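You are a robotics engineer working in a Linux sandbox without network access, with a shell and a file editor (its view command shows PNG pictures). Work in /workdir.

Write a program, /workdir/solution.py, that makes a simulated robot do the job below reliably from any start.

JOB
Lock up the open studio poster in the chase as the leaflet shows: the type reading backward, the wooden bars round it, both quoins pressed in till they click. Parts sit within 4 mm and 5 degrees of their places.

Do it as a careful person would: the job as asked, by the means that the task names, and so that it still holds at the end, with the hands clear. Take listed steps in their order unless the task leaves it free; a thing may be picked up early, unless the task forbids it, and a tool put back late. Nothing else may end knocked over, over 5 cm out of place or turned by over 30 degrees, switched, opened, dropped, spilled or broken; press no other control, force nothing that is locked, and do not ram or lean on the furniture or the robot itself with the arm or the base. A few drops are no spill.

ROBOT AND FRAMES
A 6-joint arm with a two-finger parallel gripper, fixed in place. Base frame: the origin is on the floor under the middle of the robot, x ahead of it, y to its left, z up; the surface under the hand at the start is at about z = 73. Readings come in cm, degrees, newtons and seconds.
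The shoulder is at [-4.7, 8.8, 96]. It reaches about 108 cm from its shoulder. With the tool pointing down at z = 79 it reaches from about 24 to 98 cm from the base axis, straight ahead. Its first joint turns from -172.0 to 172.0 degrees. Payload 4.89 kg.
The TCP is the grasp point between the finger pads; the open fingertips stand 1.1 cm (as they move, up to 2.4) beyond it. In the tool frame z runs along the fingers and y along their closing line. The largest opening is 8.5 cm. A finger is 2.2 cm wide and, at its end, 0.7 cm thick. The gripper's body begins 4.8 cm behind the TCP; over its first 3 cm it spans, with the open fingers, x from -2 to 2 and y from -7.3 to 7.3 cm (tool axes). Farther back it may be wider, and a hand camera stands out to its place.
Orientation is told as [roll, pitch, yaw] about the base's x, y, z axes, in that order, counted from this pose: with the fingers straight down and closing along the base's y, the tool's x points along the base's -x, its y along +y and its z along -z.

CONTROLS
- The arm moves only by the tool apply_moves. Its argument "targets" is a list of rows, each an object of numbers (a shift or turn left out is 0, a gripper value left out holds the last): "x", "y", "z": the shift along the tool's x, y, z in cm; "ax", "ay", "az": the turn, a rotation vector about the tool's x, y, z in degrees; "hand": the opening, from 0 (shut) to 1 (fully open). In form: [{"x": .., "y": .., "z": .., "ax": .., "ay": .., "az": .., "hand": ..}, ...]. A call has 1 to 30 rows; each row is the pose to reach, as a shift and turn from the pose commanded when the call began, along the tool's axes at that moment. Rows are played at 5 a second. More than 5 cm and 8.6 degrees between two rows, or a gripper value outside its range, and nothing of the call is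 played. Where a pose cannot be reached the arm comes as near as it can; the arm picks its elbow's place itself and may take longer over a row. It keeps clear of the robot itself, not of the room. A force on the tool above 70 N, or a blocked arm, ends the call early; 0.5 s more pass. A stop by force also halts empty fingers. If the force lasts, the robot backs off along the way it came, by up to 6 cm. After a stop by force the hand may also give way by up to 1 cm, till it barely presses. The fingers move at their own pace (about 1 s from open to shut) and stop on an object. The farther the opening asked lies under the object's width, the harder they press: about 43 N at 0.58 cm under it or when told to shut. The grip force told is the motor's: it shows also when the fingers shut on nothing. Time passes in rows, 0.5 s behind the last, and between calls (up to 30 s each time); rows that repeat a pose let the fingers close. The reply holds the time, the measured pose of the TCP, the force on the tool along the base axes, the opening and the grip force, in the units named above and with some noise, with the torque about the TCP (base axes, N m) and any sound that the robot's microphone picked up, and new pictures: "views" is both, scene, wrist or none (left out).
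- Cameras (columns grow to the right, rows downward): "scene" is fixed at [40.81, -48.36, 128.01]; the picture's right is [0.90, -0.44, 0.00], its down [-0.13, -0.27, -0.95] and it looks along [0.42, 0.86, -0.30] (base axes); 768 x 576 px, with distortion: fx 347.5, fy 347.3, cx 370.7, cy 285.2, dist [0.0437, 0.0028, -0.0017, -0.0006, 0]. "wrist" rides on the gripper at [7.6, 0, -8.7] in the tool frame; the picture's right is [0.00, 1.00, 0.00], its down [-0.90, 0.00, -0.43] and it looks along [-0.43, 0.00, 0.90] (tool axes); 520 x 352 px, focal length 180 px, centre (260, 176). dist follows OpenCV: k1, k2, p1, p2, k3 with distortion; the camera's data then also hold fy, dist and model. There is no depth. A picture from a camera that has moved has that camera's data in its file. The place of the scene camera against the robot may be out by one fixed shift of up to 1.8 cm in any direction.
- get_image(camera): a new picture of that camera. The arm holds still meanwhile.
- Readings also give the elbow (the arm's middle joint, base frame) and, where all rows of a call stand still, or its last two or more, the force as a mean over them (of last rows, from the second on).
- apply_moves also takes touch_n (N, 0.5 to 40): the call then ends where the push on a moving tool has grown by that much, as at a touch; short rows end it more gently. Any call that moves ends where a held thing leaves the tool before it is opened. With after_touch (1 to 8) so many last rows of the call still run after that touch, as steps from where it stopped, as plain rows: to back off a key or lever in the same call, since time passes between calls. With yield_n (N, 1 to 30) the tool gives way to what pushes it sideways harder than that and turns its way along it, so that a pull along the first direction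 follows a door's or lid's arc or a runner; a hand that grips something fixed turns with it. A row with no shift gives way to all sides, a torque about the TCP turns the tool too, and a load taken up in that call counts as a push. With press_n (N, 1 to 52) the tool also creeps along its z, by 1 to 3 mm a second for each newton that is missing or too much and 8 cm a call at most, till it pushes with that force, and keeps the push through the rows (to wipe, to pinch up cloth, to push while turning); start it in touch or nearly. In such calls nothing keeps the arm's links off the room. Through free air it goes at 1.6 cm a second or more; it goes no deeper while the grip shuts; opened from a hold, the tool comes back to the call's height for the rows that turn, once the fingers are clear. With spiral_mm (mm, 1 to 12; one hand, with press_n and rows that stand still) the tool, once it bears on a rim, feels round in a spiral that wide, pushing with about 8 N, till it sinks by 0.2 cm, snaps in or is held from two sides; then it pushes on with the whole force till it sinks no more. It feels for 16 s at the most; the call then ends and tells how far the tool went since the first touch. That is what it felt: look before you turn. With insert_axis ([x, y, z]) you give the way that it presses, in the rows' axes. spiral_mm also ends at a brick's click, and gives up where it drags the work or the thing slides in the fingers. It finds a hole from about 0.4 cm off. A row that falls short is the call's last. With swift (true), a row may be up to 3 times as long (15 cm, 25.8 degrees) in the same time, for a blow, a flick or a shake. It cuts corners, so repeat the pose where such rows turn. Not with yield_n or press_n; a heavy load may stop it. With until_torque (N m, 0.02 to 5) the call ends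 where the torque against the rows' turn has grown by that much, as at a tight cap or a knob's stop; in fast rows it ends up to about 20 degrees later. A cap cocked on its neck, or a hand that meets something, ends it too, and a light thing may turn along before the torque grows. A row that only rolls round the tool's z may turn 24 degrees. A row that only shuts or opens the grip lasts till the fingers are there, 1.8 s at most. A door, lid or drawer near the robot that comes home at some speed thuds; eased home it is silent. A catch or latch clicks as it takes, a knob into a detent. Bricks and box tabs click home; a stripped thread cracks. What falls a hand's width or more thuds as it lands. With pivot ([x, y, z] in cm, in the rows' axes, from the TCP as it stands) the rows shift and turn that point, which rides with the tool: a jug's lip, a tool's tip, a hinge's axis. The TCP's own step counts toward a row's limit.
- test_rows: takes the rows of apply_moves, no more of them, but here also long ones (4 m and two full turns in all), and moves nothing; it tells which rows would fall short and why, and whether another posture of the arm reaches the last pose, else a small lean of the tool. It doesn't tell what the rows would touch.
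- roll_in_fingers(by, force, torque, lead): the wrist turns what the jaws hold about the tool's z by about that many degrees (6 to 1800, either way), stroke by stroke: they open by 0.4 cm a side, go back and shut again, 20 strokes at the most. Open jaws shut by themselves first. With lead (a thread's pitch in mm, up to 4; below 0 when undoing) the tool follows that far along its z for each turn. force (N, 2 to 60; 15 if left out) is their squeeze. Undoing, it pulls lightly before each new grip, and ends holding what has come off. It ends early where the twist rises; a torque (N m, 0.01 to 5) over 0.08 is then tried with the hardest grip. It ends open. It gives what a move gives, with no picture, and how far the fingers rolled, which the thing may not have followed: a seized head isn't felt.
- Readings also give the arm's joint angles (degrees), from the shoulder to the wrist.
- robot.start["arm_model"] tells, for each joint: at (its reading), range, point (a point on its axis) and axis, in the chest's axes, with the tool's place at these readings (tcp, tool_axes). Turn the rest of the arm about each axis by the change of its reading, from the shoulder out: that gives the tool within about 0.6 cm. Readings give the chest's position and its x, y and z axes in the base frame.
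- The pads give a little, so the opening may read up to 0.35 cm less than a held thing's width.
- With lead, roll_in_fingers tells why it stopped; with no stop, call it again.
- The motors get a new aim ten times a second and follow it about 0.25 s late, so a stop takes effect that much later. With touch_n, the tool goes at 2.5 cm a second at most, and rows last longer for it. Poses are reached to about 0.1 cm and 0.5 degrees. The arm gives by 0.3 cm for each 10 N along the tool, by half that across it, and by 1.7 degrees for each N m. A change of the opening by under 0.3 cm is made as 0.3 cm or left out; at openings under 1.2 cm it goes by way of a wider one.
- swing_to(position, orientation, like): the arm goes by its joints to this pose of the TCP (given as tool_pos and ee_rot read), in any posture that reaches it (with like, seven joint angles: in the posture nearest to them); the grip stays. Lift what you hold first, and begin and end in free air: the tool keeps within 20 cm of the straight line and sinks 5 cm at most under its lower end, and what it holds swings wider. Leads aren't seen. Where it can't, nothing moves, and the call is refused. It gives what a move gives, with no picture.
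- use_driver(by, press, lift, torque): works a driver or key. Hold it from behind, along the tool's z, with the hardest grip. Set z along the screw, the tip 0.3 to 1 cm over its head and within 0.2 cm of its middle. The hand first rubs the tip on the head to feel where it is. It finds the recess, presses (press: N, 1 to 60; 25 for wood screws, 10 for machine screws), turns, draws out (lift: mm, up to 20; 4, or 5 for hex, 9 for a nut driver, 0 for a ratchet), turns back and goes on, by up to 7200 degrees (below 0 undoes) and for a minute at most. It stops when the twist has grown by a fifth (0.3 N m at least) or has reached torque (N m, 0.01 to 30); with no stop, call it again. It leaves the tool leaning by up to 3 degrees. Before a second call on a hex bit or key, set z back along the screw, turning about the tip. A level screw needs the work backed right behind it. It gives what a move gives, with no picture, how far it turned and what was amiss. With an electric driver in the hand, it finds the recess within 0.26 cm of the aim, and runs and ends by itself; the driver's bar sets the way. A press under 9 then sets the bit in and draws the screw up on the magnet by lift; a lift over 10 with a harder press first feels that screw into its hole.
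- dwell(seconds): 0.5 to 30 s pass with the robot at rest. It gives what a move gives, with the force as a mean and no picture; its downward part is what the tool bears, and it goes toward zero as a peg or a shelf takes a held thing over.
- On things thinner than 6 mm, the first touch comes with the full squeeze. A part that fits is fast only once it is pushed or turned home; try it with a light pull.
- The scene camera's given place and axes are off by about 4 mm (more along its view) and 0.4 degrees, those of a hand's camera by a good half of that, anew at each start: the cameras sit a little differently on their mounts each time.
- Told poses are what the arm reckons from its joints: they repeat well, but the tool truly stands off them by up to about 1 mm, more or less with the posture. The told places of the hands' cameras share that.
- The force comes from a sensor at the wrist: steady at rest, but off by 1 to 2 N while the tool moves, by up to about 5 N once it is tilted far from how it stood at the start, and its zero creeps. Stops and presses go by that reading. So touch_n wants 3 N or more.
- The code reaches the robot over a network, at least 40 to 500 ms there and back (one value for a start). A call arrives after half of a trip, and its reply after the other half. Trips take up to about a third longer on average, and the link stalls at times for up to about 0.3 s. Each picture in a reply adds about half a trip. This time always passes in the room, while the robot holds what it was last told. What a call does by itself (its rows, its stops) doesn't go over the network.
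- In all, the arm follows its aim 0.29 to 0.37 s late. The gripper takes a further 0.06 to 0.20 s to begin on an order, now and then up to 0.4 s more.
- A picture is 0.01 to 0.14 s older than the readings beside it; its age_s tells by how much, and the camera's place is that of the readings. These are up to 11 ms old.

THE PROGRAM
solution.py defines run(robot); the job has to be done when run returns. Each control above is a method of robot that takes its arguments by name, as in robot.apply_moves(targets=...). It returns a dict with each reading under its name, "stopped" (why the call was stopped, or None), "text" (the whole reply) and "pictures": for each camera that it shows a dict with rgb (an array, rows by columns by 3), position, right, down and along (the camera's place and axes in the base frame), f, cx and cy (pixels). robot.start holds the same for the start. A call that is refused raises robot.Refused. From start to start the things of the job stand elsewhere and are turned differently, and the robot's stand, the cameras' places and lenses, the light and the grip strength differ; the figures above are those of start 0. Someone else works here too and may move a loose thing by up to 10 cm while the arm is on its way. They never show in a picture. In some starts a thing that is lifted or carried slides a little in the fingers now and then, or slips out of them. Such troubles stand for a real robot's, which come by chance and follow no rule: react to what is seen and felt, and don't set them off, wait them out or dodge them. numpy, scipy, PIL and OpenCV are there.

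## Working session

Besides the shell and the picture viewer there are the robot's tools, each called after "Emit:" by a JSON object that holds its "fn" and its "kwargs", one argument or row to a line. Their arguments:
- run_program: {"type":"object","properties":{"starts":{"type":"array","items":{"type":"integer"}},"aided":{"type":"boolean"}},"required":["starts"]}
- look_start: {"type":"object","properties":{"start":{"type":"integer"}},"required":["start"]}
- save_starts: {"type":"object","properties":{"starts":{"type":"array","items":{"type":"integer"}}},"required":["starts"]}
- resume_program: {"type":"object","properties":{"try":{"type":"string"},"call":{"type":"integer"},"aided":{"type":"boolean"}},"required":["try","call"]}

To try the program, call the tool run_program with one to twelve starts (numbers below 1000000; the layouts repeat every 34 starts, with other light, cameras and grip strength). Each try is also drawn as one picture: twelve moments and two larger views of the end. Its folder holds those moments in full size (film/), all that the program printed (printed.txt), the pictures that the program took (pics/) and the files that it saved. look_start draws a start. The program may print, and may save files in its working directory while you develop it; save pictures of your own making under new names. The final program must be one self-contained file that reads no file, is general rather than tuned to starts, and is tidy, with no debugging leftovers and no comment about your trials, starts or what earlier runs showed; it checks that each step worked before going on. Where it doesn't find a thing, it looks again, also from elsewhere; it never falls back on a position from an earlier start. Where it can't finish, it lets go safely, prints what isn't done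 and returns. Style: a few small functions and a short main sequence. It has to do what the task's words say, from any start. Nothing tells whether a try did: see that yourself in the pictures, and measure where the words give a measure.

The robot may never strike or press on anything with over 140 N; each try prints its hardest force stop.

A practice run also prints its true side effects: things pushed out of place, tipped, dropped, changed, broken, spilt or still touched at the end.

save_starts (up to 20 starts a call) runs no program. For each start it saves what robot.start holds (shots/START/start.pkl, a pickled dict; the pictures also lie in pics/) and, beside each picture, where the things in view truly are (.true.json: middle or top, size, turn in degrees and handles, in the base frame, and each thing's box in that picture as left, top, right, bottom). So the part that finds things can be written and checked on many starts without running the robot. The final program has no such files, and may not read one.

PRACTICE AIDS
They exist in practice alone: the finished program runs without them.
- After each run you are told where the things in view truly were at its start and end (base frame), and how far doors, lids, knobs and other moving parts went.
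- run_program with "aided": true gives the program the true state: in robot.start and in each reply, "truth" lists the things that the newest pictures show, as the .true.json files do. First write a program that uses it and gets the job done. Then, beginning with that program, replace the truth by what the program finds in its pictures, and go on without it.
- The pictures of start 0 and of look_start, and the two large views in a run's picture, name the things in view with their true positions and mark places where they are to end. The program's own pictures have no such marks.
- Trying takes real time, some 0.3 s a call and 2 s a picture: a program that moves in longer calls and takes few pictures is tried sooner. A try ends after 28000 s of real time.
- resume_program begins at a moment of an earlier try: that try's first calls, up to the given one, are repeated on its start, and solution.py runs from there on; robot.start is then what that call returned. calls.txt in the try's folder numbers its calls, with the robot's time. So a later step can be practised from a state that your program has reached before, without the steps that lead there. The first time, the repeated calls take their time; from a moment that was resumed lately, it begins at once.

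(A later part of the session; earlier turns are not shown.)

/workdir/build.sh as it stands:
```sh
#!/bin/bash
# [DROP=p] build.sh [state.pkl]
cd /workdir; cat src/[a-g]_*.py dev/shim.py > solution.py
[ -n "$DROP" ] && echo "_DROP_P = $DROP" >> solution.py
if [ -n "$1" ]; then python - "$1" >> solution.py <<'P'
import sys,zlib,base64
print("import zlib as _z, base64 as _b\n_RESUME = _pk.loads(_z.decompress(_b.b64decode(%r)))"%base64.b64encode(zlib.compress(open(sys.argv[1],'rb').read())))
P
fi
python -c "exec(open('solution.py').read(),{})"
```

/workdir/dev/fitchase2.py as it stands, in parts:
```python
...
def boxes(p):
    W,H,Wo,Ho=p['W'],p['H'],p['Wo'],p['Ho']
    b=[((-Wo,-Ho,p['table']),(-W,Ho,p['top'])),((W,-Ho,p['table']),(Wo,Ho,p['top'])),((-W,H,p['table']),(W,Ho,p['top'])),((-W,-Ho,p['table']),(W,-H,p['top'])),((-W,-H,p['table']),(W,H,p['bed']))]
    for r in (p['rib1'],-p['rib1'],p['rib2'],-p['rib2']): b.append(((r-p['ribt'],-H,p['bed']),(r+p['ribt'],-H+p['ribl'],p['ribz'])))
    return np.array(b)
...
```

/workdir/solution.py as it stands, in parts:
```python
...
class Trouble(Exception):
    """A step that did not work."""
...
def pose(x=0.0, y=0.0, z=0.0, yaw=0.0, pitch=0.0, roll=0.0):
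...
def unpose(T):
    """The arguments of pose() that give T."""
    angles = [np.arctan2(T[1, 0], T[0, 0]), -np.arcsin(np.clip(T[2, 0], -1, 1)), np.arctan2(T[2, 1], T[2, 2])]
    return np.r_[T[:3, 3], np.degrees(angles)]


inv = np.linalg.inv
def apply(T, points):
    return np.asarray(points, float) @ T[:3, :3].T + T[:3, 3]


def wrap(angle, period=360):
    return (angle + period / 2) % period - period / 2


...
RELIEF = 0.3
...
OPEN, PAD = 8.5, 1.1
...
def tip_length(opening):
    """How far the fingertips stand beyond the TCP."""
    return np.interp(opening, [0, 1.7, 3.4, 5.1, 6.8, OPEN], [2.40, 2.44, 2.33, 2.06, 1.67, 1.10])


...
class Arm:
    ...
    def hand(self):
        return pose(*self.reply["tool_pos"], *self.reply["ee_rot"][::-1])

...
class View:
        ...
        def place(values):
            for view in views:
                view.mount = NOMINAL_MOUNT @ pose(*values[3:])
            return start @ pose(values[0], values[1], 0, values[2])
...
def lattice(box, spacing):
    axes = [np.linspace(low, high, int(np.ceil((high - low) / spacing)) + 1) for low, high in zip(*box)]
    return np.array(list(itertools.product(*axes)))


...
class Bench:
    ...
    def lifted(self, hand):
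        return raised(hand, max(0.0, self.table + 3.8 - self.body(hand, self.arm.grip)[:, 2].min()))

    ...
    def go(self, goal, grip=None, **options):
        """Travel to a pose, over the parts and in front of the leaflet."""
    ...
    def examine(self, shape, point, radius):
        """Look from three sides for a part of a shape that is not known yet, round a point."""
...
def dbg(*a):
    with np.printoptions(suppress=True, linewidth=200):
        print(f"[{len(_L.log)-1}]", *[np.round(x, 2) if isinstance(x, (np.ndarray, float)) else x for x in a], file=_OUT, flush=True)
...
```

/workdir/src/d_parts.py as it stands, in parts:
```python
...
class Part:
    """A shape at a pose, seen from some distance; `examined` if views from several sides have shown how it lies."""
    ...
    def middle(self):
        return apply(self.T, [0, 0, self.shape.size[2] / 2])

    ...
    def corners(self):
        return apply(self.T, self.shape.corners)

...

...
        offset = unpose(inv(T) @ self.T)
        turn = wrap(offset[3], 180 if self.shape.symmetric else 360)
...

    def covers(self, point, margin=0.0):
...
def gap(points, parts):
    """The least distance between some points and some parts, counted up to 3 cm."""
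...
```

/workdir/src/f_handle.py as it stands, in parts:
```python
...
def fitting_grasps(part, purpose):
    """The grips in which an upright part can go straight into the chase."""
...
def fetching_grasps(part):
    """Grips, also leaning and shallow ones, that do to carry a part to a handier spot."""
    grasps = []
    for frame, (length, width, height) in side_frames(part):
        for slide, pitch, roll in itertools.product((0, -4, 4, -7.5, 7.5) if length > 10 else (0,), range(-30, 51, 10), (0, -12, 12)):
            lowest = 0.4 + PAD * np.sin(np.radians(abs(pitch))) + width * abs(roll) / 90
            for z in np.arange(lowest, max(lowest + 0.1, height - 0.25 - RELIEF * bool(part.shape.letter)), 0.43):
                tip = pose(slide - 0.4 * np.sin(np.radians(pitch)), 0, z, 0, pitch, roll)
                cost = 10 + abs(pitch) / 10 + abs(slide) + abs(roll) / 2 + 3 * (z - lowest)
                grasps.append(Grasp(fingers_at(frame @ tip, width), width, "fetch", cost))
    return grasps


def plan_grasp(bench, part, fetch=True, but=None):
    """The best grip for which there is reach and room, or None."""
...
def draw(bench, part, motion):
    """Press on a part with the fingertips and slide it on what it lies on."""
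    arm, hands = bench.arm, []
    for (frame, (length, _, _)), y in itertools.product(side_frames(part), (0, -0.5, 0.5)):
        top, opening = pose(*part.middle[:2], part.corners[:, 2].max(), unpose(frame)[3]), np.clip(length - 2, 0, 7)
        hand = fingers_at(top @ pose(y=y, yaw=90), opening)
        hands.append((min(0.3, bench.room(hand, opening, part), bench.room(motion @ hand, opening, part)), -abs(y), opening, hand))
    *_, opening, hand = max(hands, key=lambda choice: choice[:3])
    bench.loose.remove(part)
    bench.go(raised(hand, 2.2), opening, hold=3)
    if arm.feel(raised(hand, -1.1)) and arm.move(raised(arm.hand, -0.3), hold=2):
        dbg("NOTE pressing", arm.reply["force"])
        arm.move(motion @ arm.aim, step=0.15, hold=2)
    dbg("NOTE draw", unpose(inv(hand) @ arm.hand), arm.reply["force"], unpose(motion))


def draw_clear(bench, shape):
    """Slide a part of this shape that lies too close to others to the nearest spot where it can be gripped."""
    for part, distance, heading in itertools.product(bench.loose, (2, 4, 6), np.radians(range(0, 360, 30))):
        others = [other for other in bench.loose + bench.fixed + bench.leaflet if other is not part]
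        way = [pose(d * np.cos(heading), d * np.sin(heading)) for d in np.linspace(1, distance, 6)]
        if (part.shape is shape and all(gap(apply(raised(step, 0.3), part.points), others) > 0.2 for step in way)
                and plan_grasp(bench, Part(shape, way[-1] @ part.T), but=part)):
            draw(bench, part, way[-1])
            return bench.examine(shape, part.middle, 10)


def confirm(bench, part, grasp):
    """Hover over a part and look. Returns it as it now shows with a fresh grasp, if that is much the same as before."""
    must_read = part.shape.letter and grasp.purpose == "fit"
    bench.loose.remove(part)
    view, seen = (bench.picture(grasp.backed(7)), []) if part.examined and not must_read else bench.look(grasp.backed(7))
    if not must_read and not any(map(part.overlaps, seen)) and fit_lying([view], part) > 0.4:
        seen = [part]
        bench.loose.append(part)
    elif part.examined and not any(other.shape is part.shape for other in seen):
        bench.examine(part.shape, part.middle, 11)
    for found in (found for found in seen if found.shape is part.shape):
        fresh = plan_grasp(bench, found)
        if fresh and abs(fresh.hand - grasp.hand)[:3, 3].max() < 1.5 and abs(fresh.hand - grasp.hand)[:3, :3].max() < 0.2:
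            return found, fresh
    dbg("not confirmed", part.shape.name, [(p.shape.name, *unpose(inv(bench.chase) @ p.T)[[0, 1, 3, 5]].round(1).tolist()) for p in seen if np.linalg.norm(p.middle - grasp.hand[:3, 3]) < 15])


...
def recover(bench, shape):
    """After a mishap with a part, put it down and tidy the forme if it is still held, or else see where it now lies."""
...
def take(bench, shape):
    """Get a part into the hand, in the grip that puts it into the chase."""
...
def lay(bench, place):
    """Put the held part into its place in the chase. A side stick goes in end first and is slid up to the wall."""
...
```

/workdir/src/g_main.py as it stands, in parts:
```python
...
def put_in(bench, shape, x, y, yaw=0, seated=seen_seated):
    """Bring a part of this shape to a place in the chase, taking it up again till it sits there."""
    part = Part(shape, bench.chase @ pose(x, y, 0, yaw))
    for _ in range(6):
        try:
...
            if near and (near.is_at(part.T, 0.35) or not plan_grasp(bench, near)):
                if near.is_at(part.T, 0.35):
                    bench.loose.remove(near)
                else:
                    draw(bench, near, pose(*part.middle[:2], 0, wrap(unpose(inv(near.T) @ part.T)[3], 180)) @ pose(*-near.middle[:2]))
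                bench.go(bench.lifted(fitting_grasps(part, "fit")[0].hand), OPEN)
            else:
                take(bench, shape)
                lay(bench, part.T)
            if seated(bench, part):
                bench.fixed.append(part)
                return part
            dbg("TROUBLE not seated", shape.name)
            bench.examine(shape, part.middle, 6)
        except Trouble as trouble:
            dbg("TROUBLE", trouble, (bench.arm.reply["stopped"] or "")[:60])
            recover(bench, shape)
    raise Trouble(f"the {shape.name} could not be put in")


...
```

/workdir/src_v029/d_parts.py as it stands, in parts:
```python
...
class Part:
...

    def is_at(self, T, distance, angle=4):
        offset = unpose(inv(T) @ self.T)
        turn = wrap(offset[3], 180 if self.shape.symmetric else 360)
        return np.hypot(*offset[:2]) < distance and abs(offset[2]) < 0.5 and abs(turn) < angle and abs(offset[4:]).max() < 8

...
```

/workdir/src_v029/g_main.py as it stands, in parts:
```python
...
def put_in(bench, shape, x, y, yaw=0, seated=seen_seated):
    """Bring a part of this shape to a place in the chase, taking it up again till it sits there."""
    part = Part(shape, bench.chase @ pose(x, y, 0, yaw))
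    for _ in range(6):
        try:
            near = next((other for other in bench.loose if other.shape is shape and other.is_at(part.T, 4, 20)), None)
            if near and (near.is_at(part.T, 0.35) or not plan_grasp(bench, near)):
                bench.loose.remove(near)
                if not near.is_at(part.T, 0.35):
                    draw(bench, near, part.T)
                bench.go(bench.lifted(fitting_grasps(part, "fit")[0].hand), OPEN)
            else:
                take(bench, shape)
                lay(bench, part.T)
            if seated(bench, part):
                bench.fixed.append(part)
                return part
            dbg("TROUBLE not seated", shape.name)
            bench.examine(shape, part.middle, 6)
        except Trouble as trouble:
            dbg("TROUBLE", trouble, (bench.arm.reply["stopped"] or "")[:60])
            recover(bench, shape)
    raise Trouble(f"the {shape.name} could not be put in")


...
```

Emit:
{"fn": "resume_program", "kwargs": {
  "try": "030_start109",
  "call": 289
}}

```text
start 109: the program ran to its end; ended at 1367 s after 194 calls; force stops 0; side effects: none; picture: runs/032_start109/film.png
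truly, at the start (base frame, cm): long furniture bar middle [66.6, 32.0, 73.8], turned 36.0 degrees; star type block middle [24.6, 87.6, 74.2], turned 99.0 degrees; letter o type block middle [19.9, 74.1, 74.2], turned 31.0 degrees; letter p type block middle [13.2, 61.4, 74.2], turned 64.0 degrees; letter e type block middle [42.1, 35.3, 74.2], turned 134.0 degrees; letter n type block middle [37.6, 63.1, 74.2], turned 145.0 degrees; star type block middle [19.7, 54.1, 74.2], turned -66.0 degrees; thin reglet middle [82.8, 31.9, 73.8], turned -134.0 degrees; letter s type block middle [44.7, 78.4, 74.2], turned -19.0 degrees; letter t type block middle [14.5, 69.5, 74.2], turned 16.0 degrees; letter u type block middle [49.7, 72.6, 74.2], turned -28.0 degrees; letter d type block middle [32.6, 74.3, 74.2], turned -86.0 degrees; letter i type block middle [33.5, 56.8, 74.2], turned -131.0 degrees; letter o type block middle [22.5, 61.4, 74.2], turned 35.0 degrees; long furniture bar middle [85.2, 9.8, 73.8], turned 59.0 degrees; side stick middle [82.9, 23.6, 73.8], turned 46.0 degrees
truly, at the end (base frame, cm): long furniture bar middle [49.2, 41.3, 74.8], turned 135.0 degrees; star type block middle [62.7, 42.0, 74.8], turned -45.0 degrees; letter o type block middle [46.1, 49.8, 74.8], turned -45.0 degrees; letter p type block middle [57.5, 47.2, 74.8], turned -45.0 degrees; letter e type block middle [55.4, 49.3, 74.8], turned -45.0 degrees; letter n type block middle [52.7, 51.9, 74.8], turned 135.0 degrees; star type block middle [50.1, 54.6, 74.8], turned 135.0 degrees; thin reglet middle [54.2, 46.1, 74.4], turned 135.0 degrees; letter s type block middle [58.2, 37.7, 74.8], turned -45.0 degrees; letter t type block middle [55.6, 40.2, 74.8], turned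 -45.0 degrees; letter u type block middle [53.0, 42.8, 74.8], turned -45.0 degrees; letter d type block middle [50.3, 45.6, 74.8], turned -45.0 degrees; letter i type block middle [48.2, 47.7, 74.8], turned 134.0 degrees; letter o type block middle [60.1, 44.6, 74.8], turned -45.0 degrees; long furniture bar middle [58.8, 50.8, 74.4], turned 135.0 degrees; side stick middle [82.9, 23.6, 73.8], turned 46.0 degrees
Stopped: the furniture bar could not be put in. Not done: set bottom bar
cpu 133
```

```bash
cd /workdir; grep -v "fits\|push " runs/032*/dbg.txt | cut -c1-170 | head -30
```

```text
[0] STEP 7 set_bottom_bar
[1] not confirmed furniture bar []
[9] survey 4 ['quo', 'quo', 'sid', 'sid']
[12] examine furniture bar [[0.1, -5.6, 1.0, -0.3, -0.0, 90.0]] 
[20] survey 5 ['fur', 'quo', 'quo', 'sid', 'sid']
[28] survey 5 ['fur', 'quo', 'quo', 'sid', 'sid']
[28] TROUBLE no furniture bar was found within reach 
[33] examine furniture bar [] None
[41] survey 5 ['fur', 'quo', 'quo', 'sid', 'sid']
[44] examine furniture bar [] None
[52] survey 5 ['fur', 'quo', 'quo', 'sid', 'sid']
[60] survey 5 ['fur', 'quo', 'quo', 'sid', 'sid']
[60] TROUBLE no furniture bar was found within reach 
[65] examine furniture bar [] None
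[73] survey 5 ['fur', 'quo', 'quo', 'sid', 'sid']
[76] examine furniture bar [] None
[84] survey 5 ['fur', 'quo', 'quo', 'sid', 'sid']
[92] survey 5 ['fur', 'quo', 'quo', 'sid', 'sid']
[92] TROUBLE no furniture bar was found within reach 
[97] examine furniture bar [] None
[105] survey 5 ['fur', 'quo', 'quo', 'sid', 'sid']
[108] examine furniture bar [] None
[116] survey 5 ['fur', 'quo', 'quo', 'sid', 'sid']
[124] survey 5 ['fur', 'quo', 'quo', 'sid', 'sid']
[124] TROUBLE no furniture bar was found within reach 
[129] examine furniture bar [] None
[137] survey 5 ['fur', 'quo', 'quo', 'sid', 'sid']
[140] examine furniture bar [] None
[148] survey 5 ['fur', 'quo', 'quo', 'sid', 'sid']
[156] survey 5 ['fur', 'quo', 'quo', 'sid', 'sid']
```

```bash
cd /workdir; python - <<'E'
def sub(f,a,b):
    s=open(f).read(); assert s.count(a)==1,(f,a,s.count(a)); open(f,'w').write(s.replace(a,b))
sub('src/d_parts.py','def is_at(self, T, distance, angle=4):','def is_at(self, T, distance, angle=4, tilt=8):')
sub('src/d_parts.py','''        return max(np.hypot(*offset[:2]), 0.7 * abs(offset[2])) < distance and max(abs(turn), *abs(offset[4:]) / 2) < angle
''','''        return max(np.hypot(*offset[:2]), 0.7 * abs(offset[2])) < distance and abs(turn) < angle and abs(offset[4:]).max() < tilt
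''')
sub('src/g_main.py','other.is_at(part.T, 4, 20))','other.is_at(part.T, 4, 20, 100))')
E
sed -n '/^def put_in/,/^def type_in/p' src/g_main.py; ./build.sh runs/030_start109/state7.pkl; echo 'STEPS[:] = STEPS[:8]' >> solution.py
```

```text
def put_in(bench, shape, x, y, yaw=0, seated=seen_seated):
    """Bring a part of this shape to a place in the chase, taking it up again till it sits there."""
    part = Part(shape, bench.chase @ pose(x, y, 0, yaw))
    for _ in range(6):
        try:
            near = next((other for other in bench.loose if other.shape is shape and other.is_at(part.T, 4, 20, 100)), None)
            if near and (near.is_at(part.T, 0.35) or not plan_grasp(bench, near)):
                if near.is_at(part.T, 0.35):
                    bench.loose.remove(near)
                else:
                    draw(bench, near, pose(*part.middle[:2], 0, wrap(unpose(inv(near.T) @ part.T)[3], 180)) @ pose(*-near.middle[:2]))
                bench.go(bench.lifted(fitting_grasps(part, "fit")[0].hand), OPEN)
            else:
                take(bench, shape)
                lay(bench, part.T)
            if seated(bench, part):
                bench.fixed.append(part)
                return part
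            dbg("TROUBLE not seated", shape.name)
            bench.examine(shape, part.middle, 6)
        except Trouble as trouble:
            dbg("TROUBLE", trouble, (bench.arm.reply["stopped"] or "")[:60])
            recover(bench, shape)
    raise Trouble(f"the {shape.name} could not be put in")


def type_in_place(bench):
```

Emit:
{"fn": "resume_program", "kwargs": {
  "try": "030_start109",
  "call": 289
}}

```text
start 109: the program ran to its end; ended at 891 s after 64 calls; force stops 0; side effects: none; picture: runs/033_start109/film.png
truly, at the start (base frame, cm): long furniture bar middle [66.6, 32.0, 73.8], turned 36.0 degrees; star type block middle [24.6, 87.6, 74.2], turned 99.0 degrees; letter o type block middle [19.9, 74.1, 74.2], turned 31.0 degrees; letter p type block middle [13.2, 61.4, 74.2], turned 64.0 degrees; letter e type block middle [42.1, 35.3, 74.2], turned 134.0 degrees; letter n type block middle [37.6, 63.1, 74.2], turned 145.0 degrees; star type block middle [19.7, 54.1, 74.2], turned -66.0 degrees; thin reglet middle [82.8, 31.9, 73.8], turned -134.0 degrees; letter s type block middle [44.7, 78.4, 74.2], turned -19.0 degrees; letter t type block middle [14.5, 69.5, 74.2], turned 16.0 degrees; letter u type block middle [49.7, 72.6, 74.2], turned -28.0 degrees; letter d type block middle [32.6, 74.3, 74.2], turned -86.0 degrees; letter i type block middle [33.5, 56.8, 74.2], turned -131.0 degrees; letter o type block middle [22.5, 61.4, 74.2], turned 35.0 degrees; long furniture bar middle [85.2, 9.8, 73.8], turned 59.0 degrees; side stick middle [82.9, 23.6, 73.8], turned 46.0 degrees
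truly, at the end (base frame, cm): long furniture bar middle [49.6, 41.6, 74.6], turned 135.0 degrees; star type block middle [62.7, 42.0, 74.8], turned -45.0 degrees; letter o type block middle [46.1, 49.8, 74.8], turned -45.0 degrees; letter p type block middle [57.5, 47.2, 74.8], turned -45.0 degrees; letter e type block middle [55.4, 49.3, 74.8], turned -45.0 degrees; letter n type block middle [52.7, 51.9, 74.8], turned 135.0 degrees; star type block middle [50.1, 54.6, 74.8], turned 135.0 degrees; thin reglet middle [54.2, 46.1, 74.4], turned 135.0 degrees; letter s type block middle [58.2, 37.7, 74.8], turned -45.0 degrees; letter t type block middle [55.7, 40.2, 74.8], turned -45.0 degrees; letter u type block middle [53.0, 42.8, 74.8], turned -45.0 degrees; letter d type block middle [50.3, 45.6, 74.8], turned -45.0 degrees; letter i type block middle [48.2, 47.7, 74.8], turned 135.0 degrees; letter o type block middle [60.1, 44.6, 74.8], turned -45.0 degrees; long furniture bar middle [58.8, 50.8, 74.4], turned 135.0 degrees; side stick middle [82.9, 23.6, 73.8], turned 46.0 degrees
The forme is locked up.
cpu 20
```

```bash
cd /workdir; grep -v "fits" $(ls -d runs/03*_start109 | tail -1)/dbg.txt | cut -c1-170 | head -24
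```

```text
[0] STEP 7 set_bottom_bar
[1] not confirmed furniture bar []
[9] survey 4 ['quo', 'quo', 'sid', 'sid']
[12] examine furniture bar [[0.0, -5.6, 1.0, -0.4, -0.0, 90.0]] 
[20] survey 5 ['fur', 'quo', 'quo', 'sid', 'sid']
[28] survey 5 ['fur', 'quo', 'quo', 'sid', 'sid']
[28] TROUBLE no furniture bar was found within reach 
[33] examine furniture bar [] None
[36] NOTE pressing [-0.8, -1.0, 6.6]
[37] NOTE draw [ 0.53 -0.11  0.47 -0.19 -0.4   0.2 ] [-2.6, 0.3, 7.1] [ 0.4   0.18  0.    0.   -0.    0.  ]
[40] laid 0.48 [-0.17 -0.09 -0.19] furniture bar
[40] NOTE realign 1
[44] push 0.2 -7.0 90 False [-0.03 -0.01 -0.02] [-0.6, -1.5, -0.1]
[49] push -10.2 -6.0 0 False [0.   0.04 0.02] [0.3, -0.7, 0.0]
[55] push 10.6 -6.0 180 False [ 0.02 -0.01 -0.05] [0.4, -1.6, 0.3]
[61] push 0 -6.52 90 False [-0.02 -0.04 -0.01] [0.0, -0.6, -0.1]
```

```bash
cd /workdir; python - <<'E'
def sub(f,a,b):
    s=open(f).read(); assert s.count(a)==1,(f,a,s.count(a)); open(f,'w').write(s.replace(a,b))
sub('src/d_parts.py','def is_at(self, T, distance, angle=4, tilt=8):','def is_at(self, T, distance, angle=4):')
sub('src/d_parts.py','''abs(offset[4:]).max() < tilt
''','''abs(offset[4:]).max() < 2 * angle
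''')
F='src/g_main.py'
s=open(F).read(); i=s.index('def put_in'); j=s.index('def type_in_place')
open(F,'w').write(s[:i]+'''def bring(bench, part):
    """Lay a part in its place. One that lies there already is left, and one that lies close by without room for a grip is drawn there."""
    near = next((other for other in bench.loose if other.shape is part.shape and other.is_at(part.T, 4, 20)), None)
    if near and near.is_at(part.T, 0.35):
        bench.loose.remove(near)
    elif near and not plan_grasp(bench, near):
        motion = pose(*part.middle[:2], 0, wrap(unpose(inv(near.T) @ part.T)[3], 180)) @ pose(*-near.middle[:2])
        if draw(bench, near, motion) > part.corners[:, 2].max() + 0.25:
            raise Trouble(f"the {part.shape.name} does not lie flat")
    else:
        take(bench, part.shape)
        return lay(bench, part.T)
    bench.go(bench.lifted(fitting_grasps(part, "fit")[0].hand), OPEN)


def put_in(bench, shape, x, y, yaw=0, seated=seen_seated):
    """Bring a part of this shape to a place in the chase, taking it up again till it sits there."""
    part = Part(shape, bench.chase @ pose(x, y, 0, yaw))
    for _ in range(6):
        try:
            bring(bench, part)
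            if seated(bench, part):
                bench.fixed.append(part)
                return part
            dbg("TROUBLE not seated", shape.name)
            bench.examine(shape, part.middle, 6)
        except Trouble as trouble:
            dbg("TROUBLE", trouble, (bench.arm.reply["stopped"] or "")[:60])
            recover(bench, shape)
    raise Trouble(f"the {shape.name} could not be put in")


'''+s[j:])
F='src/f_handle.py'
sub(F,'''slide it on what it lies on."""''','''slide it on what it lies on. Returns the height at which they end."""''')
sub(F,'''arm.reply["force"], unpose(motion))
''','''arm.reply["force"], unpose(motion))
    return arm.hand[2, 3] - tip_length(opening)
''')
s=open(F).read(); i=s.index('def draw_clear'); j=s.index('def confirm')
open(F,'w').write(s[:i]+'''def draw_clear(bench, shape):
    """Slide a part of this shape that lies too close to others to the nearest spot where it can be gripped."""
    core = lattice(shape.boxes[0] + [[0.3], [-0.3]], 0.5)
    for part, distance, turn in itertools.product([part for part in bench.loose if part.shape is shape], (1.7, 3, 5), range(0, 360, 30)):
        heading = np.radians(unpose(part.T)[3] + turn)
        way = [pose(d * np.cos(heading), d * np.sin(heading)) for d in np.linspace(0.5, distance, 6)]
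        others = [other for other in bench.loose + bench.fixed + bench.leaflet if other is not part]
        if all(gap(apply(step @ part.T, core), others) > 0.1 for step in way) and plan_grasp(bench, Part(shape, way[-1] @ part.T), but=part):
            draw(bench, part, way[-1])
            return bench.examine(shape, part.middle, 10)


'''+s[j:])
sub(F,'''        for slide, pitch, roll in itertools.product((0, -4, 4, -7.5, 7.5) if length > 10 else (0,), range(-30, 51, 10), (0, -12, 12)):
''','''        slides = np.linspace(-1, 1, 7) * (length / 2 - 0.3) if length > 10 else [0]
        for slide, pitch, roll in itertools.product(slides, range(-30, 51, 10), (0, -12, 12)):
''')
sub(F,'''height - 0.25 - RELIEF * bool(part.shape.letter)), 0.43):''','''height - 0.25 - RELIEF * bool(part.shape.letter)), 0.44):''')
E
./build.sh runs/030_start109/state7.pkl; echo 'STEPS[:] = STEPS[:8]' >> solution.py
```

```text
(no output)
```

Emit:
{"fn": "resume_program", "kwargs": {
  "try": "030_start109",
  "call": 289
}}

```text
start 109: the program ran to its end; ended at 1132 s after 129 calls; force stops 0; side effects: none; picture: runs/034_start109/film.png
truly, at the start (base frame, cm): long furniture bar middle [66.6, 32.0, 73.8], turned 36.0 degrees; star type block middle [24.6, 87.6, 74.2], turned 99.0 degrees; letter o type block middle [19.9, 74.1, 74.2], turned 31.0 degrees; letter p type block middle [13.2, 61.4, 74.2], turned 64.0 degrees; letter e type block middle [42.1, 35.3, 74.2], turned 134.0 degrees; letter n type block middle [37.6, 63.1, 74.2], turned 145.0 degrees; star type block middle [19.7, 54.1, 74.2], turned -66.0 degrees; thin reglet middle [82.8, 31.9, 73.8], turned -134.0 degrees; letter s type block middle [44.7, 78.4, 74.2], turned -19.0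 degrees; letter t type block middle [14.5, 69.5, 74.2], turned 16.0 degrees; letter u type block middle [49.7, 72.6, 74.2], turned -28.0 degrees; letter d type block middle [32.6, 74.3, 74.2], turned -86.0 degrees; letter i type block middle [33.5, 56.8, 74.2], turned -131.0 degrees; letter o type block middle [22.5, 61.4, 74.2], turned 35.0 degrees; long furniture bar middle [85.2, 9.8, 73.8], turned 59.0 degrees; side stick middle [82.9, 23.6, 73.8], turned 46.0 degrees
truly, at the end (base frame, cm): long furniture bar middle [49.3, 41.3, 74.8], turned 135.0 degrees; star type block middle [62.7, 42.0, 74.8], turned -45.0 degrees; letter o type block middle [46.0, 49.9, 74.8], turned -45.0 degrees; letter p type block middle [57.5, 47.2, 74.8], turned -45.0 degrees; letter e type block middle [55.4, 49.3, 74.8], turned -45.0 degrees; letter n type block middle [52.7, 51.9, 74.8], turned 135.0 degrees; star type block middle [50.0, 54.6, 74.8], turned 135.0 degrees; thin reglet middle [54.2, 46.1, 74.4], turned 135.0 degrees; letter s type block middle [58.2, 37.7, 74.8], turned -45.0 degrees; letter t type block middle [55.7, 40.2, 74.8], turned -45.0 degrees; letter u type block middle [53.0, 42.8, 74.8], turned -45.0 degrees; letter d type block middle [50.3, 45.6, 74.8], turned -45.0 degrees; letter i type block middle [48.2, 47.7, 74.8], turned 135.0 degrees; letter o type block middle [60.1, 44.6, 74.8], turned -45.0 degrees; long furniture bar middle [58.8, 50.8, 74.4], turned 135.0 degrees; side stick middle [82.9, 23.6, 73.8], turned 46.0 degrees
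Stopped: the furniture bar could not be put in. Not done: set bottom bar
cpu 86
```

```bash
cd /workdir; grep -v "fits" $(ls -d runs/03*_start109 | tail -1)/dbg.txt | cut -c1-150 | head -34
```

```text
[0] STEP 7 set_bottom_bar
[1] not confirmed furniture bar []
[9] survey 4 ['quo', 'quo', 'sid', 'sid']
[12] examine furniture bar [[0.0, -5.6, 1.0, 179.5, 0.0, -90.0]] 
[13] not confirmed furniture bar [('furniture bar', 0.2, -5.5, 179.9, -90.0)]
[21] survey 5 ['fur', 'quo', 'quo', 'sid', 'sid']
[29] survey 5 ['fur', 'quo', 'quo', 'sid', 'sid']
[29] TROUBLE no furniture bar was found within reach 
[34] examine furniture bar [] None
[42] survey 5 ['fur', 'quo', 'quo', 'sid', 'sid']
[45] NOTE pressing [-0.6, -1.4, 6.9]
[46] NOTE draw [ 0.13  1.64  0.45  0.1  -0.2  -0.5 ] [0.4, -3.5, 5.3] [-1.2  1.2  0.   0.   0.   0. ]
[50] examine furniture bar [[-1.3, -5.9, 0.3, 179.9, -0.3, -13.6]] 
[51] grab furniture bar fetch [-10.88  -6.28   4.02   2.25  10.04   1.81] 
[54] TROUBLE the fingers met something on their way to the furniture bar 
[59] examine furniture bar [[-1.5, -5.9, 0.4, 179.4, 1.3, -11.9]] 
[60] not confirmed furniture bar [('furniture bar', -1.1, -6.0, -180.0, -11.9)]
[68] survey 5 ['fur', 'quo', 'quo', 'sid', 'sid']
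[71] NOTE pressing [-1.0, -0.9, 6.7]
[72] NOTE draw [ 0.09 -1.6  -0.02 -0.14 -0.3   0.1 ] [-3.2, 0.4, 7.2] [ 1.2 -1.2  0.   0.   0.   0. ]
[76] examine furniture bar [[0.2, -5.9, 0.4, -0.2, -0.1, 9.2]] 
[79] examine furniture bar [] None
[87] survey 5 ['fur', 'quo', 'quo', 'sid', 'sid']
[95] survey 5 ['fur', 'quo', 'quo', 'sid', 'sid']
[95] TROUBLE no furniture bar was found within reach 
[100] examine furniture bar [] None
[103] NOTE pressing [-1.7, -1.5, 6.6]
[104] NOTE draw [-0.06 -0.02  0.29  0.18 -0.1   0.1 ] [0.1, -2.9, 6.8] [ 0.14 -0.06  0.    0.17 -0.    0.  ]
[104] TROUBLE the furniture bar does not lie flat 
[109] examine furniture bar [[0.2, -5.9, 0.3, 179.8, 0.2, -14.5]] 
[112] NOTE pressing [-1.2, -1.3, 7.4]
[113] NOTE draw [ 0.06  0.    0.28  0.23 -0.1   0.  ] [-1.8, -1.8, 7.6] [ 0.17 -0.12  0.    0.18 -0.    0.  ]
[113] TROUBLE the furniture bar does not lie flat 
[118] examine furniture bar [[0.2, -5.9, 0.4, -0.0, 0.1, 13.3]] 
```

```bash
cd /workdir; cp -r src src_v035; DROP=0.13 ./build.sh; tail -1 solution.py
```

```text
_DROP_P = 0.13
```

Emit:
{"fn": "run_program", "kwargs": {
  "starts": [116,117,118,119,120,121,136,137]
}}

```text
start 116: the program ran to its end; ended at 1066 s after 438 calls; force stops 0; side effects: none; picture: runs/035_start116/film.png
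truly, at the start (base frame, cm): long furniture bar middle [52.3, 46.9, 73.8], turned 38.0 degrees; star type block middle [16.5, 83.8, 74.2], turned 111.0 degrees; letter o type block middle [-3.3, 77.3, 74.2], turned 48.0 degrees; letter p type block middle [-2.5, 87.5, 74.2], turned 65.0 degrees; letter e type block middle [27.6, 76.8, 74.2], turned 169.0 degrees; letter n type block middle [34.1, 81.2, 74.2], turned -103.0 degrees; star type block middle [-13.0, 82.0, 74.2], turned 90.0 degrees; thin reglet middle [57.0, 44.5, 73.8], turned 48.0 degrees; letter s type block middle [11.0, 73.0, 74.2], turned -114.0 degrees; letter t type block middle [-0.4, 68.8, 74.2], turned -170.0 degrees; letter u type block middle [51.7, 65.2, 74.2], turned 67.0 degrees; letter d type block middle [23.8, 88.9, 74.2], turned -12.0 degrees; letter i type block middle [16.1, 52.9, 74.2], turned -130.0 degrees; letter o type block middle [3.9, 90.5, 74.2], turned 42.0 degrees; long furniture bar middle [67.9, 44.1, 73.8], turned -125.0 degrees; side stick middle [62.3, 19.2, 73.8], turned 88.0 degrees
truly, at the end (base frame, cm): long furniture bar middle [40.9, 61.6, 74.4], turned -45.0 degrees; star type block middle [32.2, 65.4, 74.8], turned 135.0 degrees; letter o type block middle [42.2, 55.4, 74.8], turned -45.0 degrees; letter p type block middle [39.6, 58.0, 74.8], turned -45.0 degrees; letter e type block middle [37.5, 60.1, 74.8], turned -45.0 degrees; letter n type block middle [34.9, 62.7, 74.8], turned 135.0 degrees; star type block middle [44.8, 52.8, 74.8], turned -45.0 degrees; thin reglet middle [36.3, 56.9, 74.4], turned -45.0 degrees; letter s type block middle [40.3, 48.6, 74.8], turned 135.0 degrees; letter t type block middle [37.8, 51.1, 74.8], turned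 -45.0 degrees; letter u type block middle [35.2, 53.7, 74.8], turned -45.0 degrees; letter d type block middle [32.4, 56.4, 74.8], turned -45.0 degrees; letter i type block middle [30.3, 58.5, 74.8], turned 135.0 degrees; letter o type block middle [28.2, 60.6, 74.8], turned -45.0 degrees; long furniture bar middle [31.6, 52.3, 74.4], turned 135.0 degrees; side stick middle [43.7, 48.2, 74.4], turned 45.0 degrees
The forme is locked up.
cpu 39

start 117: the program ran to its end; ended at 898 s after 389 calls; force stops 0; side effects: none; picture: runs/035_start117/film.png
truly, at the start (base frame, cm): long furniture bar middle [49.8, 32.4, 73.8], turned 149.0 degrees; star type block middle [45.0, 57.7, 74.2], turned 35.0 degrees; letter o type block middle [58.1, 68.9, 74.2], turned 104.0 degrees; letter p type block middle [38.6, 86.8, 74.2], turned -148.0 degrees; letter e type block middle [69.3, 60.6, 74.2], turned 145.0 degrees; letter n type block middle [40.0, 53.0, 74.2], turned -34.0 degrees; star type block middle [33.5, 46.6, 74.2], turned -118.0 degrees; thin reglet middle [80.3, 34.2, 73.8], turned 39.0 degrees; letter s type block middle [77.5, 52.9, 74.2], turned 159.0 degrees; letter t type block middle [23.5, 80.0, 74.2], turned -3.0 degrees; letter u type block middle [35.1, 95.6, 74.2], turned -13.0 degrees; letter d type block middle [21.0, 61.2, 74.2], turned 154.0 degrees; letter i type block middle [49.3, 75.1, 74.2], turned -55.0 degrees; letter o type block middle [29.7, 67.7, 74.2], turned -10.0 degrees; long furniture bar middle [80.5, 23.5, 73.8], turned 35.0 degrees; side stick middle [87.3, 23.0, 73.8], turned 45.0 degrees
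truly, at the end (base frame, cm): long furniture bar middle [56.4, 41.6, 74.4], turned 135.0 degrees; star type block middle [56.9, 54.8, 74.8], turned -45.0 degrees; letter o type block middle [53.0, 50.0, 74.8], turned -45.0 degrees; letter p type block middle [64.4, 47.4, 74.8], turned -45.0 degrees; letter e type block middle [62.2, 49.5, 74.8], turned -45.0 degrees; letter n type block middle [59.6, 52.1, 74.8], turned -45.0 degrees; star type block middle [69.5, 42.2, 74.8], turned 135.0 degrees; thin reglet middle [61.0, 46.3, 74.4], turned -45.0 degrees; letter s type block middle [65.0, 38.0, 74.8], turned 135.0 degrees; letter t type block middle [62.5, 40.4, 74.8], turned -45.0 degrees; letter u type block middle [59.9, 43.1, 74.8], turned -45.0 degrees; letter d type block middle [57.1, 45.8, 74.8], turned -45.0 degrees; letter i type block middle [55.1, 47.9, 74.8], turned 135.0 degrees; letter o type block middle [67.0, 44.8, 74.8], turned -45.0 degrees; long furniture bar middle [65.7, 51.0, 74.4], turned -45.0 degrees; side stick middle [52.4, 53.6, 74.4], turned 45.0 degrees
The forme is locked up.
cpu 32

start 118: the program ran to its end; ended at 853 s after 382 calls; force stops 0; side effects: none; picture: runs/035_start118/film.png
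truly, at the start (base frame, cm): long furniture bar middle [72.9, 41.3, 73.8], turned -30.0 degrees; star type block middle [21.9, 47.6, 74.2], turned -26.0 degrees; letter o type block middle [8.1, 68.5, 74.2], turned 31.0 degrees; letter p type block middle [32.7, 92.7, 74.2], turned 4.0 degrees; letter e type block middle [32.3, 34.5, 74.2], turned 138.0 degrees; letter n type block middle [58.2, 56.5, 74.2], turned 95.0 degrees; star type block middle [36.8, 51.3, 74.2], turned -44.0 degrees; thin reglet middle [65.7, 26.1, 73.8], turned 50.0 degrees; letter s type block middle [38.0, 83.6, 74.2], turned 154.0 degrees; letter t type block middle [12.3, 55.8, 74.2], turned -146.0 degrees; letter u type block middle [38.1, 30.1, 74.2], turned 51.0 degrees; letter d type block middle [28.0, 41.0, 74.2], turned -131.0 degrees; letter i type block middle [44.7, 25.2, 74.2], turned -177.0 degrees; letter o type block middle [27.4, 62.3, 74.2], turned -22.0 degrees; long furniture bar middle [69.9, 13.6, 73.8], turned 46.0 degrees; side stick middle [84.2, 13.9, 73.8], turned 65.0 degrees
truly, at the end (base frame, cm): long furniture bar middle [49.3, 34.6, 74.4], turned -45.0 degrees; star type block middle [62.4, 35.1, 74.8], turned -45.0 degrees; letter o type block middle [45.9, 42.9, 74.8], turned -45.0 degrees; letter p type block middle [57.3, 40.3, 74.8], turned -45.0 degrees; letter e type block middle [55.2, 42.4, 74.8], turned -45.0 degrees; letter n type block middle [52.5, 45.0, 74.8], turned -45.0 degrees; star type block middle [49.9, 47.7, 74.8], turned 135.0 degrees; thin reglet middle [53.9, 39.3, 74.4], turned -45.0 degrees; letter s type block middle [57.9, 30.9, 74.8], turned 135.0 degrees; letter t type block middle [55.4, 33.4, 74.8], turned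 -45.0 degrees; letter u type block middle [52.8, 36.0, 74.8], turned -45.0 degrees; letter d type block middle [50.1, 38.8, 74.8], turned -45.0 degrees; letter i type block middle [48.0, 40.8, 74.8], turned 135.0 degrees; letter o type block middle [59.9, 37.7, 74.8], turned -45.0 degrees; long furniture bar middle [58.6, 43.9, 74.4], turned -45.0 degrees; side stick middle [45.4, 46.5, 74.4], turned 45.0 degrees
The forme is locked up.
cpu 31

start 119: the program ran to its end; ended at 901 s after 415 calls; force stops 0; side effects: none; picture: runs/035_start119/film.png
truly, at the start (base frame, cm): long furniture bar middle [81.0, 41.3, 73.8], turned -126.0 degrees; star type block middle [35.2, 71.4, 74.2], turned 40.0 degrees; letter o type block middle [40.9, 43.0, 74.2], turned -173.0 degrees; letter p type block middle [19.4, 81.3, 74.2], turned 91.0 degrees; letter e type block middle [35.1, 50.1, 74.2], turned 59.0 degrees; letter n type block middle [59.1, 73.0, 74.2], turned -60.0 degrees; star type block middle [29.5, 80.8, 74.2], turned -116.0 degrees; thin reglet middle [69.6, 11.8, 73.8], turned 124.0 degrees; letter s type block middle [48.1, 73.0, 74.2], turned 130.0 degrees; letter t type block middle [20.3, 61.2, 74.2], turned -78.0 degrees; letter u type block middle [37.8, 63.8, 74.2], turned 124.0 degrees; letter d type block middle [14.6, 66.7, 74.2], turned 141.0 degrees; letter i type block middle [27.7, 67.9, 74.2], turned -65.0 degrees; letter o type block middle [29.1, 94.1, 74.2], turned -32.0 degrees; long furniture bar middle [78.8, 30.8, 73.8], turned 49.0 degrees; side stick middle [89.0, 31.1, 73.8], turned -140.0 degrees
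truly, at the end (base frame, cm): long furniture bar middle [52.8, 45.2, 74.4], turned 135.0 degrees; star type block middle [53.4, 58.3, 74.8], turned -45.0 degrees; letter o type block middle [63.4, 48.3, 74.8], turned -45.0 degrees; letter p type block middle [60.8, 50.9, 74.8], turned -45.0 degrees; letter e type block middle [58.7, 53.0, 74.8], turned -45.0 degrees; letter n type block middle [56.1, 55.6, 74.8], turned 135.0 degrees; star type block middle [66.0, 45.7, 74.8], turned 135.0 degrees; thin reglet middle [57.5, 49.9, 74.4], turned 135.0 degrees; letter s type block middle [61.5, 41.5, 74.8], turned -45.0 degrees; letter t type block middle [59.0, 44.0, 74.8], turned -45.0 degrees; letter u type block middle [56.4, 46.6, 74.8], turned -45.0 degrees; letter d type block middle [53.6, 49.4, 74.8], turned -45.0 degrees; letter i type block middle [51.6, 51.4, 74.8], turned 135.0 degrees; letter o type block middle [49.4, 53.5, 74.8], turned 135.0 degrees; long furniture bar middle [62.2, 54.5, 74.4], turned -45.0 degrees; side stick middle [48.9, 57.1, 74.4], turned -135.0 degrees
The forme is locked up.
cpu 34

start 120: the program ran to its end; ended at 916 s after 435 calls; force stops 0; side effects: none; picture: runs/035_start120/film.png
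truly, at the start (base frame, cm): long furniture bar middle [47.3, -70.9, 73.8], turned -125.0 degrees; star type block middle [88.2, -35.0, 74.2], turned 164.0 degrees; letter o type block middle [63.3, -11.2, 74.2], turned 16.0 degrees; letter p type block middle [59.9, -39.0, 74.2], turned -128.0 degrees; letter e type block middle [34.7, -34.1, 74.2], turned 110.0 degrees; letter n type block middle [57.4, -58.6, 74.2], turned 152.0 degrees; star type block middle [53.8, -17.7, 74.2], turned 94.0 degrees; thin reglet middle [29.2, -67.1, 73.8], turned -39.0 degrees; letter s type block middle [67.9, -34.3, 74.2], turned 166.0 degrees; letter t type block middle [71.0, -22.3, 74.2], turned 64.0 degrees; letter u type block middle [77.0, -7.4, 74.2], turned -40.0 degrees; letter d type block middle [52.0, -29.8, 74.2], turned -139.0 degrees; letter i type block middle [89.8, -27.4, 74.2], turned 54.0 degrees; letter o type block middle [40.2, -28.7, 74.2], turned 108.0 degrees; long furniture bar middle [29.6, -78.0, 73.8], turned -49.0 degrees; side stick middle [15.5, -78.0, 73.8], turned 146.0 degrees
truly, at the end (base frame, cm): long furniture bar middle [38.1, -45.8, 74.4], turned -135.0 degrees; star type block middle [38.7, -58.9, 74.8], turned -135.0 degrees; letter o type block middle [46.5, -42.3, 74.8], turned -135.0 degrees; letter p type block middle [43.8, -53.7, 74.8], turned -135.0 degrees; letter e type block middle [46.0, -51.6, 74.8], turned -135.0 degrees; letter n type block middle [48.6, -49.0, 74.8], turned 45.0 degrees; star type block middle [51.3, -46.3, 74.8], turned 45.0 degrees; thin reglet middle [42.8, -50.4, 74.4], turned -135.0 degrees; letter s type block middle [34.4, -54.4, 74.8], turned 45.0 degrees; letter t type block middle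 [36.9, -51.9, 74.8], turned -135.0 degrees; letter u type block middle [39.5, -49.3, 74.8], turned -135.0 degrees; letter d type block middle [42.3, -46.5, 74.8], turned -135.0 degrees; letter i type block middle [44.3, -44.5, 74.8], turned -135.0 degrees; letter o type block middle [41.2, -56.4, 74.8], turned 45.0 degrees; long furniture bar middle [47.5, -55.1, 74.4], turned -135.0 degrees; side stick middle [50.1, -41.8, 74.4], turned 135.0 degrees
The forme is locked up.
cpu 35

start 121: the program ran to its end; ended at 998 s after 434 calls; force stops 0; side effects: none; picture: runs/035_start121/film.png
truly, at the start (base frame, cm): long furniture bar middle [75.2, 50.2, 73.8], turned -52.0 degrees; star type block middle [46.8, 74.4, 74.2], turned -77.0 degrees; letter o type block middle [36.9, 64.5, 74.2], turned 47.0 degrees; letter p type block middle [20.6, 76.6, 74.2], turned 67.0 degrees; letter e type block middle [46.3, 28.8, 74.2], turned 124.0 degrees; letter n type block middle [10.5, 65.3, 74.2], turned -112.0 degrees; star type block middle [33.1, 79.6, 74.2], turned -31.0 degrees; thin reglet middle [67.1, 30.4, 73.8], turned 34.0 degrees; letter s type block middle [33.6, 57.5, 74.2], turned -20.0 degrees; letter t type block middle [40.2, 35.1, 74.2], turned -148.0 degrees; letter u type block middle [44.0, 66.6, 74.2], turned 27.0 degrees; letter d type block middle [38.3, 85.9, 74.2], turned -85.0 degrees; letter i type block middle [33.4, 42.0, 74.2], turned 80.0 degrees; letter o type block middle [20.2, 63.1, 74.2], turned 94.0 degrees; long furniture bar middle [72.7, 23.2, 73.8], turned 45.0 degrees; side stick middle [79.8, 21.3, 73.8], turned 43.0 degrees
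truly, at the end (base frame, cm): long furniture bar middle [49.3, 41.7, 74.4], turned -45.0 degrees; star type block middle [49.8, 54.8, 74.8], turned 135.0 degrees; letter o type block middle [59.9, 44.8, 74.8], turned -45.0 degrees; letter p type block middle [57.3, 47.4, 74.8], turned -45.0 degrees; letter e type block middle [55.1, 49.5, 74.8], turned -45.0 degrees; letter n type block middle [52.5, 52.1, 74.8], turned 135.0 degrees; star type block middle [62.4, 42.2, 74.8], turned 135.0 degrees; thin reglet middle [54.0, 46.3, 74.4], turned -45.0 degrees; letter s type block middle [57.9, 38.0, 74.8], turned -45.0 degrees; letter t type block middle [55.4, 40.5, 74.8], turned -45.0 degrees; letter u type block middle [52.8, 43.1, 74.8], turned -45.0 degrees; letter d type block middle [50.1, 45.8, 74.8], turned -45.0 degrees; letter i type block middle [48.0, 47.9, 74.8], turned -45.0 degrees; letter o type block middle [45.9, 50.0, 74.8], turned -45.0 degrees; long furniture bar middle [58.6, 51.0, 74.4], turned -45.0 degrees; side stick middle [45.4, 53.6, 74.4], turned 45.0 degrees
The forme is locked up.
cpu 36

start 136: the program ran to its end; ended at 976 s after 460 calls; force stops 0; side effects: none; picture: runs/035_start136/film.png
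truly, at the start (base frame, cm): long furniture bar middle [64.2, 7.0, 73.8], turned 127.0 degrees; star type block middle [34.6, 39.1, 74.2], turned -41.0 degrees; letter o type block middle [36.3, 59.8, 74.2], turned -94.0 degrees; letter p type block middle [60.4, 52.7, 74.2], turned 162.0 degrees; letter e type block middle [46.6, 22.1, 74.2], turned -69.0 degrees; letter n type block middle [32.4, 84.6, 74.2], turned 41.0 degrees; star type block middle [38.7, 74.8, 74.2], turned -29.0 degrees; thin reglet middle [75.4, 23.3, 73.8], turned -143.0 degrees; letter s type block middle [49.1, 57.5, 74.2], turned 32.0 degrees; letter t type block middle [33.4, 51.3, 74.2], turned 110.0 degrees; letter u type block middle [20.5, 59.9, 74.2], turned -88.0 degrees; letter d type block middle [32.5, 69.9, 74.2], turned 32.0 degrees; letter i type block middle [51.1, 16.7, 74.2], turned 84.0 degrees; letter o type block middle [50.2, 66.9, 74.2], turned -154.0 degrees; long furniture bar middle [82.8, 20.8, 73.8], turned 47.0 degrees; side stick middle [87.8, 18.1, 73.8], turned 40.0 degrees
truly, at the end (base frame, cm): long furniture bar middle [62.1, 40.4, 74.4], turned 135.0 degrees; star type block middle [53.4, 44.2, 74.8], turned 135.0 degrees; letter o type block middle [49.4, 39.4, 74.8], turned 135.0 degrees; letter p type block middle [60.8, 36.8, 74.8], turned -45.0 degrees; letter e type block middle [58.7, 38.9, 74.8], turned -45.0 degrees; letter n type block middle [56.1, 41.5, 74.8], turned -45.0 degrees; star type block middle [66.0, 31.6, 74.8], turned -45.0 degrees; thin reglet middle [57.5, 35.7, 74.4], turned 135.0 degrees; letter s type block middle [61.5, 27.4, 74.8], turned -45.0 degrees; letter t type block middle [59.0, 29.9, 74.8], turned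 -45.0 degrees; letter u type block middle [56.3, 32.5, 74.8], turned -45.0 degrees; letter d type block middle [53.6, 35.2, 74.8], turned -45.0 degrees; letter i type block middle [51.5, 37.3, 74.8], turned -45.0 degrees; letter o type block middle [63.4, 34.2, 74.8], turned 135.0 degrees; long furniture bar middle [52.8, 31.1, 74.4], turned -45.0 degrees; side stick middle [48.9, 43.0, 74.4], turned -135.0 degrees
The forme is locked up.
cpu 40

start 137: the program ran to its end; ended at 1056 s after 436 calls; force stops 0; side effects: none; picture: runs/035_start137/film.png
truly, at the start (base frame, cm): long furniture bar middle [64.6, 43.7, 73.8], turned 53.0 degrees; star type block middle [30.4, 84.5, 74.2], turned 120.0 degrees; letter o type block middle [34.6, 79.3, 74.2], turned 153.0 degrees; letter p type block middle [17.0, 72.6, 74.2], turned -62.0 degrees; letter e type block middle [31.0, 45.0, 74.2], turned 101.0 degrees; letter n type block middle [56.6, 66.2, 74.2], turned 136.0 degrees; star type block middle [29.8, 72.9, 74.2], turned 57.0 degrees; thin reglet middle [65.6, 37.6, 73.8], turned 45.0 degrees; letter s type block middle [18.9, 62.8, 74.2], turned 109.0 degrees; letter t type block middle [3.2, 73.1, 74.2], turned 61.0 degrees; letter u type block middle [32.6, 97.7, 74.2], turned -60.0 degrees; letter d type block middle [22.2, 82.3, 74.2], turned 133.0 degrees; letter i type block middle [37.4, 68.6, 74.2], turned 136.0 degrees; letter o type block middle [40.5, 94.1, 74.2], turned -36.0 degrees; long furniture bar middle [70.1, 35.1, 73.8], turned 54.0 degrees; side stick middle [84.1, 31.2, 73.8], turned 108.0 degrees
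truly, at the end (base frame, cm): long furniture bar middle [42.2, 48.7, 74.4], turned -45.0 degrees; star type block middle [55.4, 49.3, 74.8], turned -45.0 degrees; letter o type block middle [52.8, 51.8, 74.8], turned 135.0 degrees; letter p type block middle [50.2, 54.4, 74.8], turned -45.0 degrees; letter e type block middle [48.1, 56.6, 74.8], turned -45.0 degrees; letter n type block middle [45.5, 59.2, 74.8], turned 135.0 degrees; star type block middle [42.8, 61.9, 74.8], turned -45.0 degrees; thin reglet middle [46.9, 53.4, 74.4], turned -45.0 degrees; letter s type block middle [50.8, 45.1, 74.8], turned 135.0 degrees; letter t type block middle [48.4, 47.5, 74.8], turned -45.0 degrees; letter u type block middle [45.7, 50.1, 74.8], turned -45.0 degrees; letter d type block middle [43.0, 52.9, 74.8], turned -45.0 degrees; letter i type block middle [40.9, 55.0, 74.8], turned -45.0 degrees; letter o type block middle [38.8, 57.1, 74.8], turned 135.0 degrees; long furniture bar middle [51.5, 58.1, 74.4], turned -45.0 degrees; side stick middle [38.3, 60.7, 74.4], turned -135.0 degrees
The forme is locked up.
cpu 35
```

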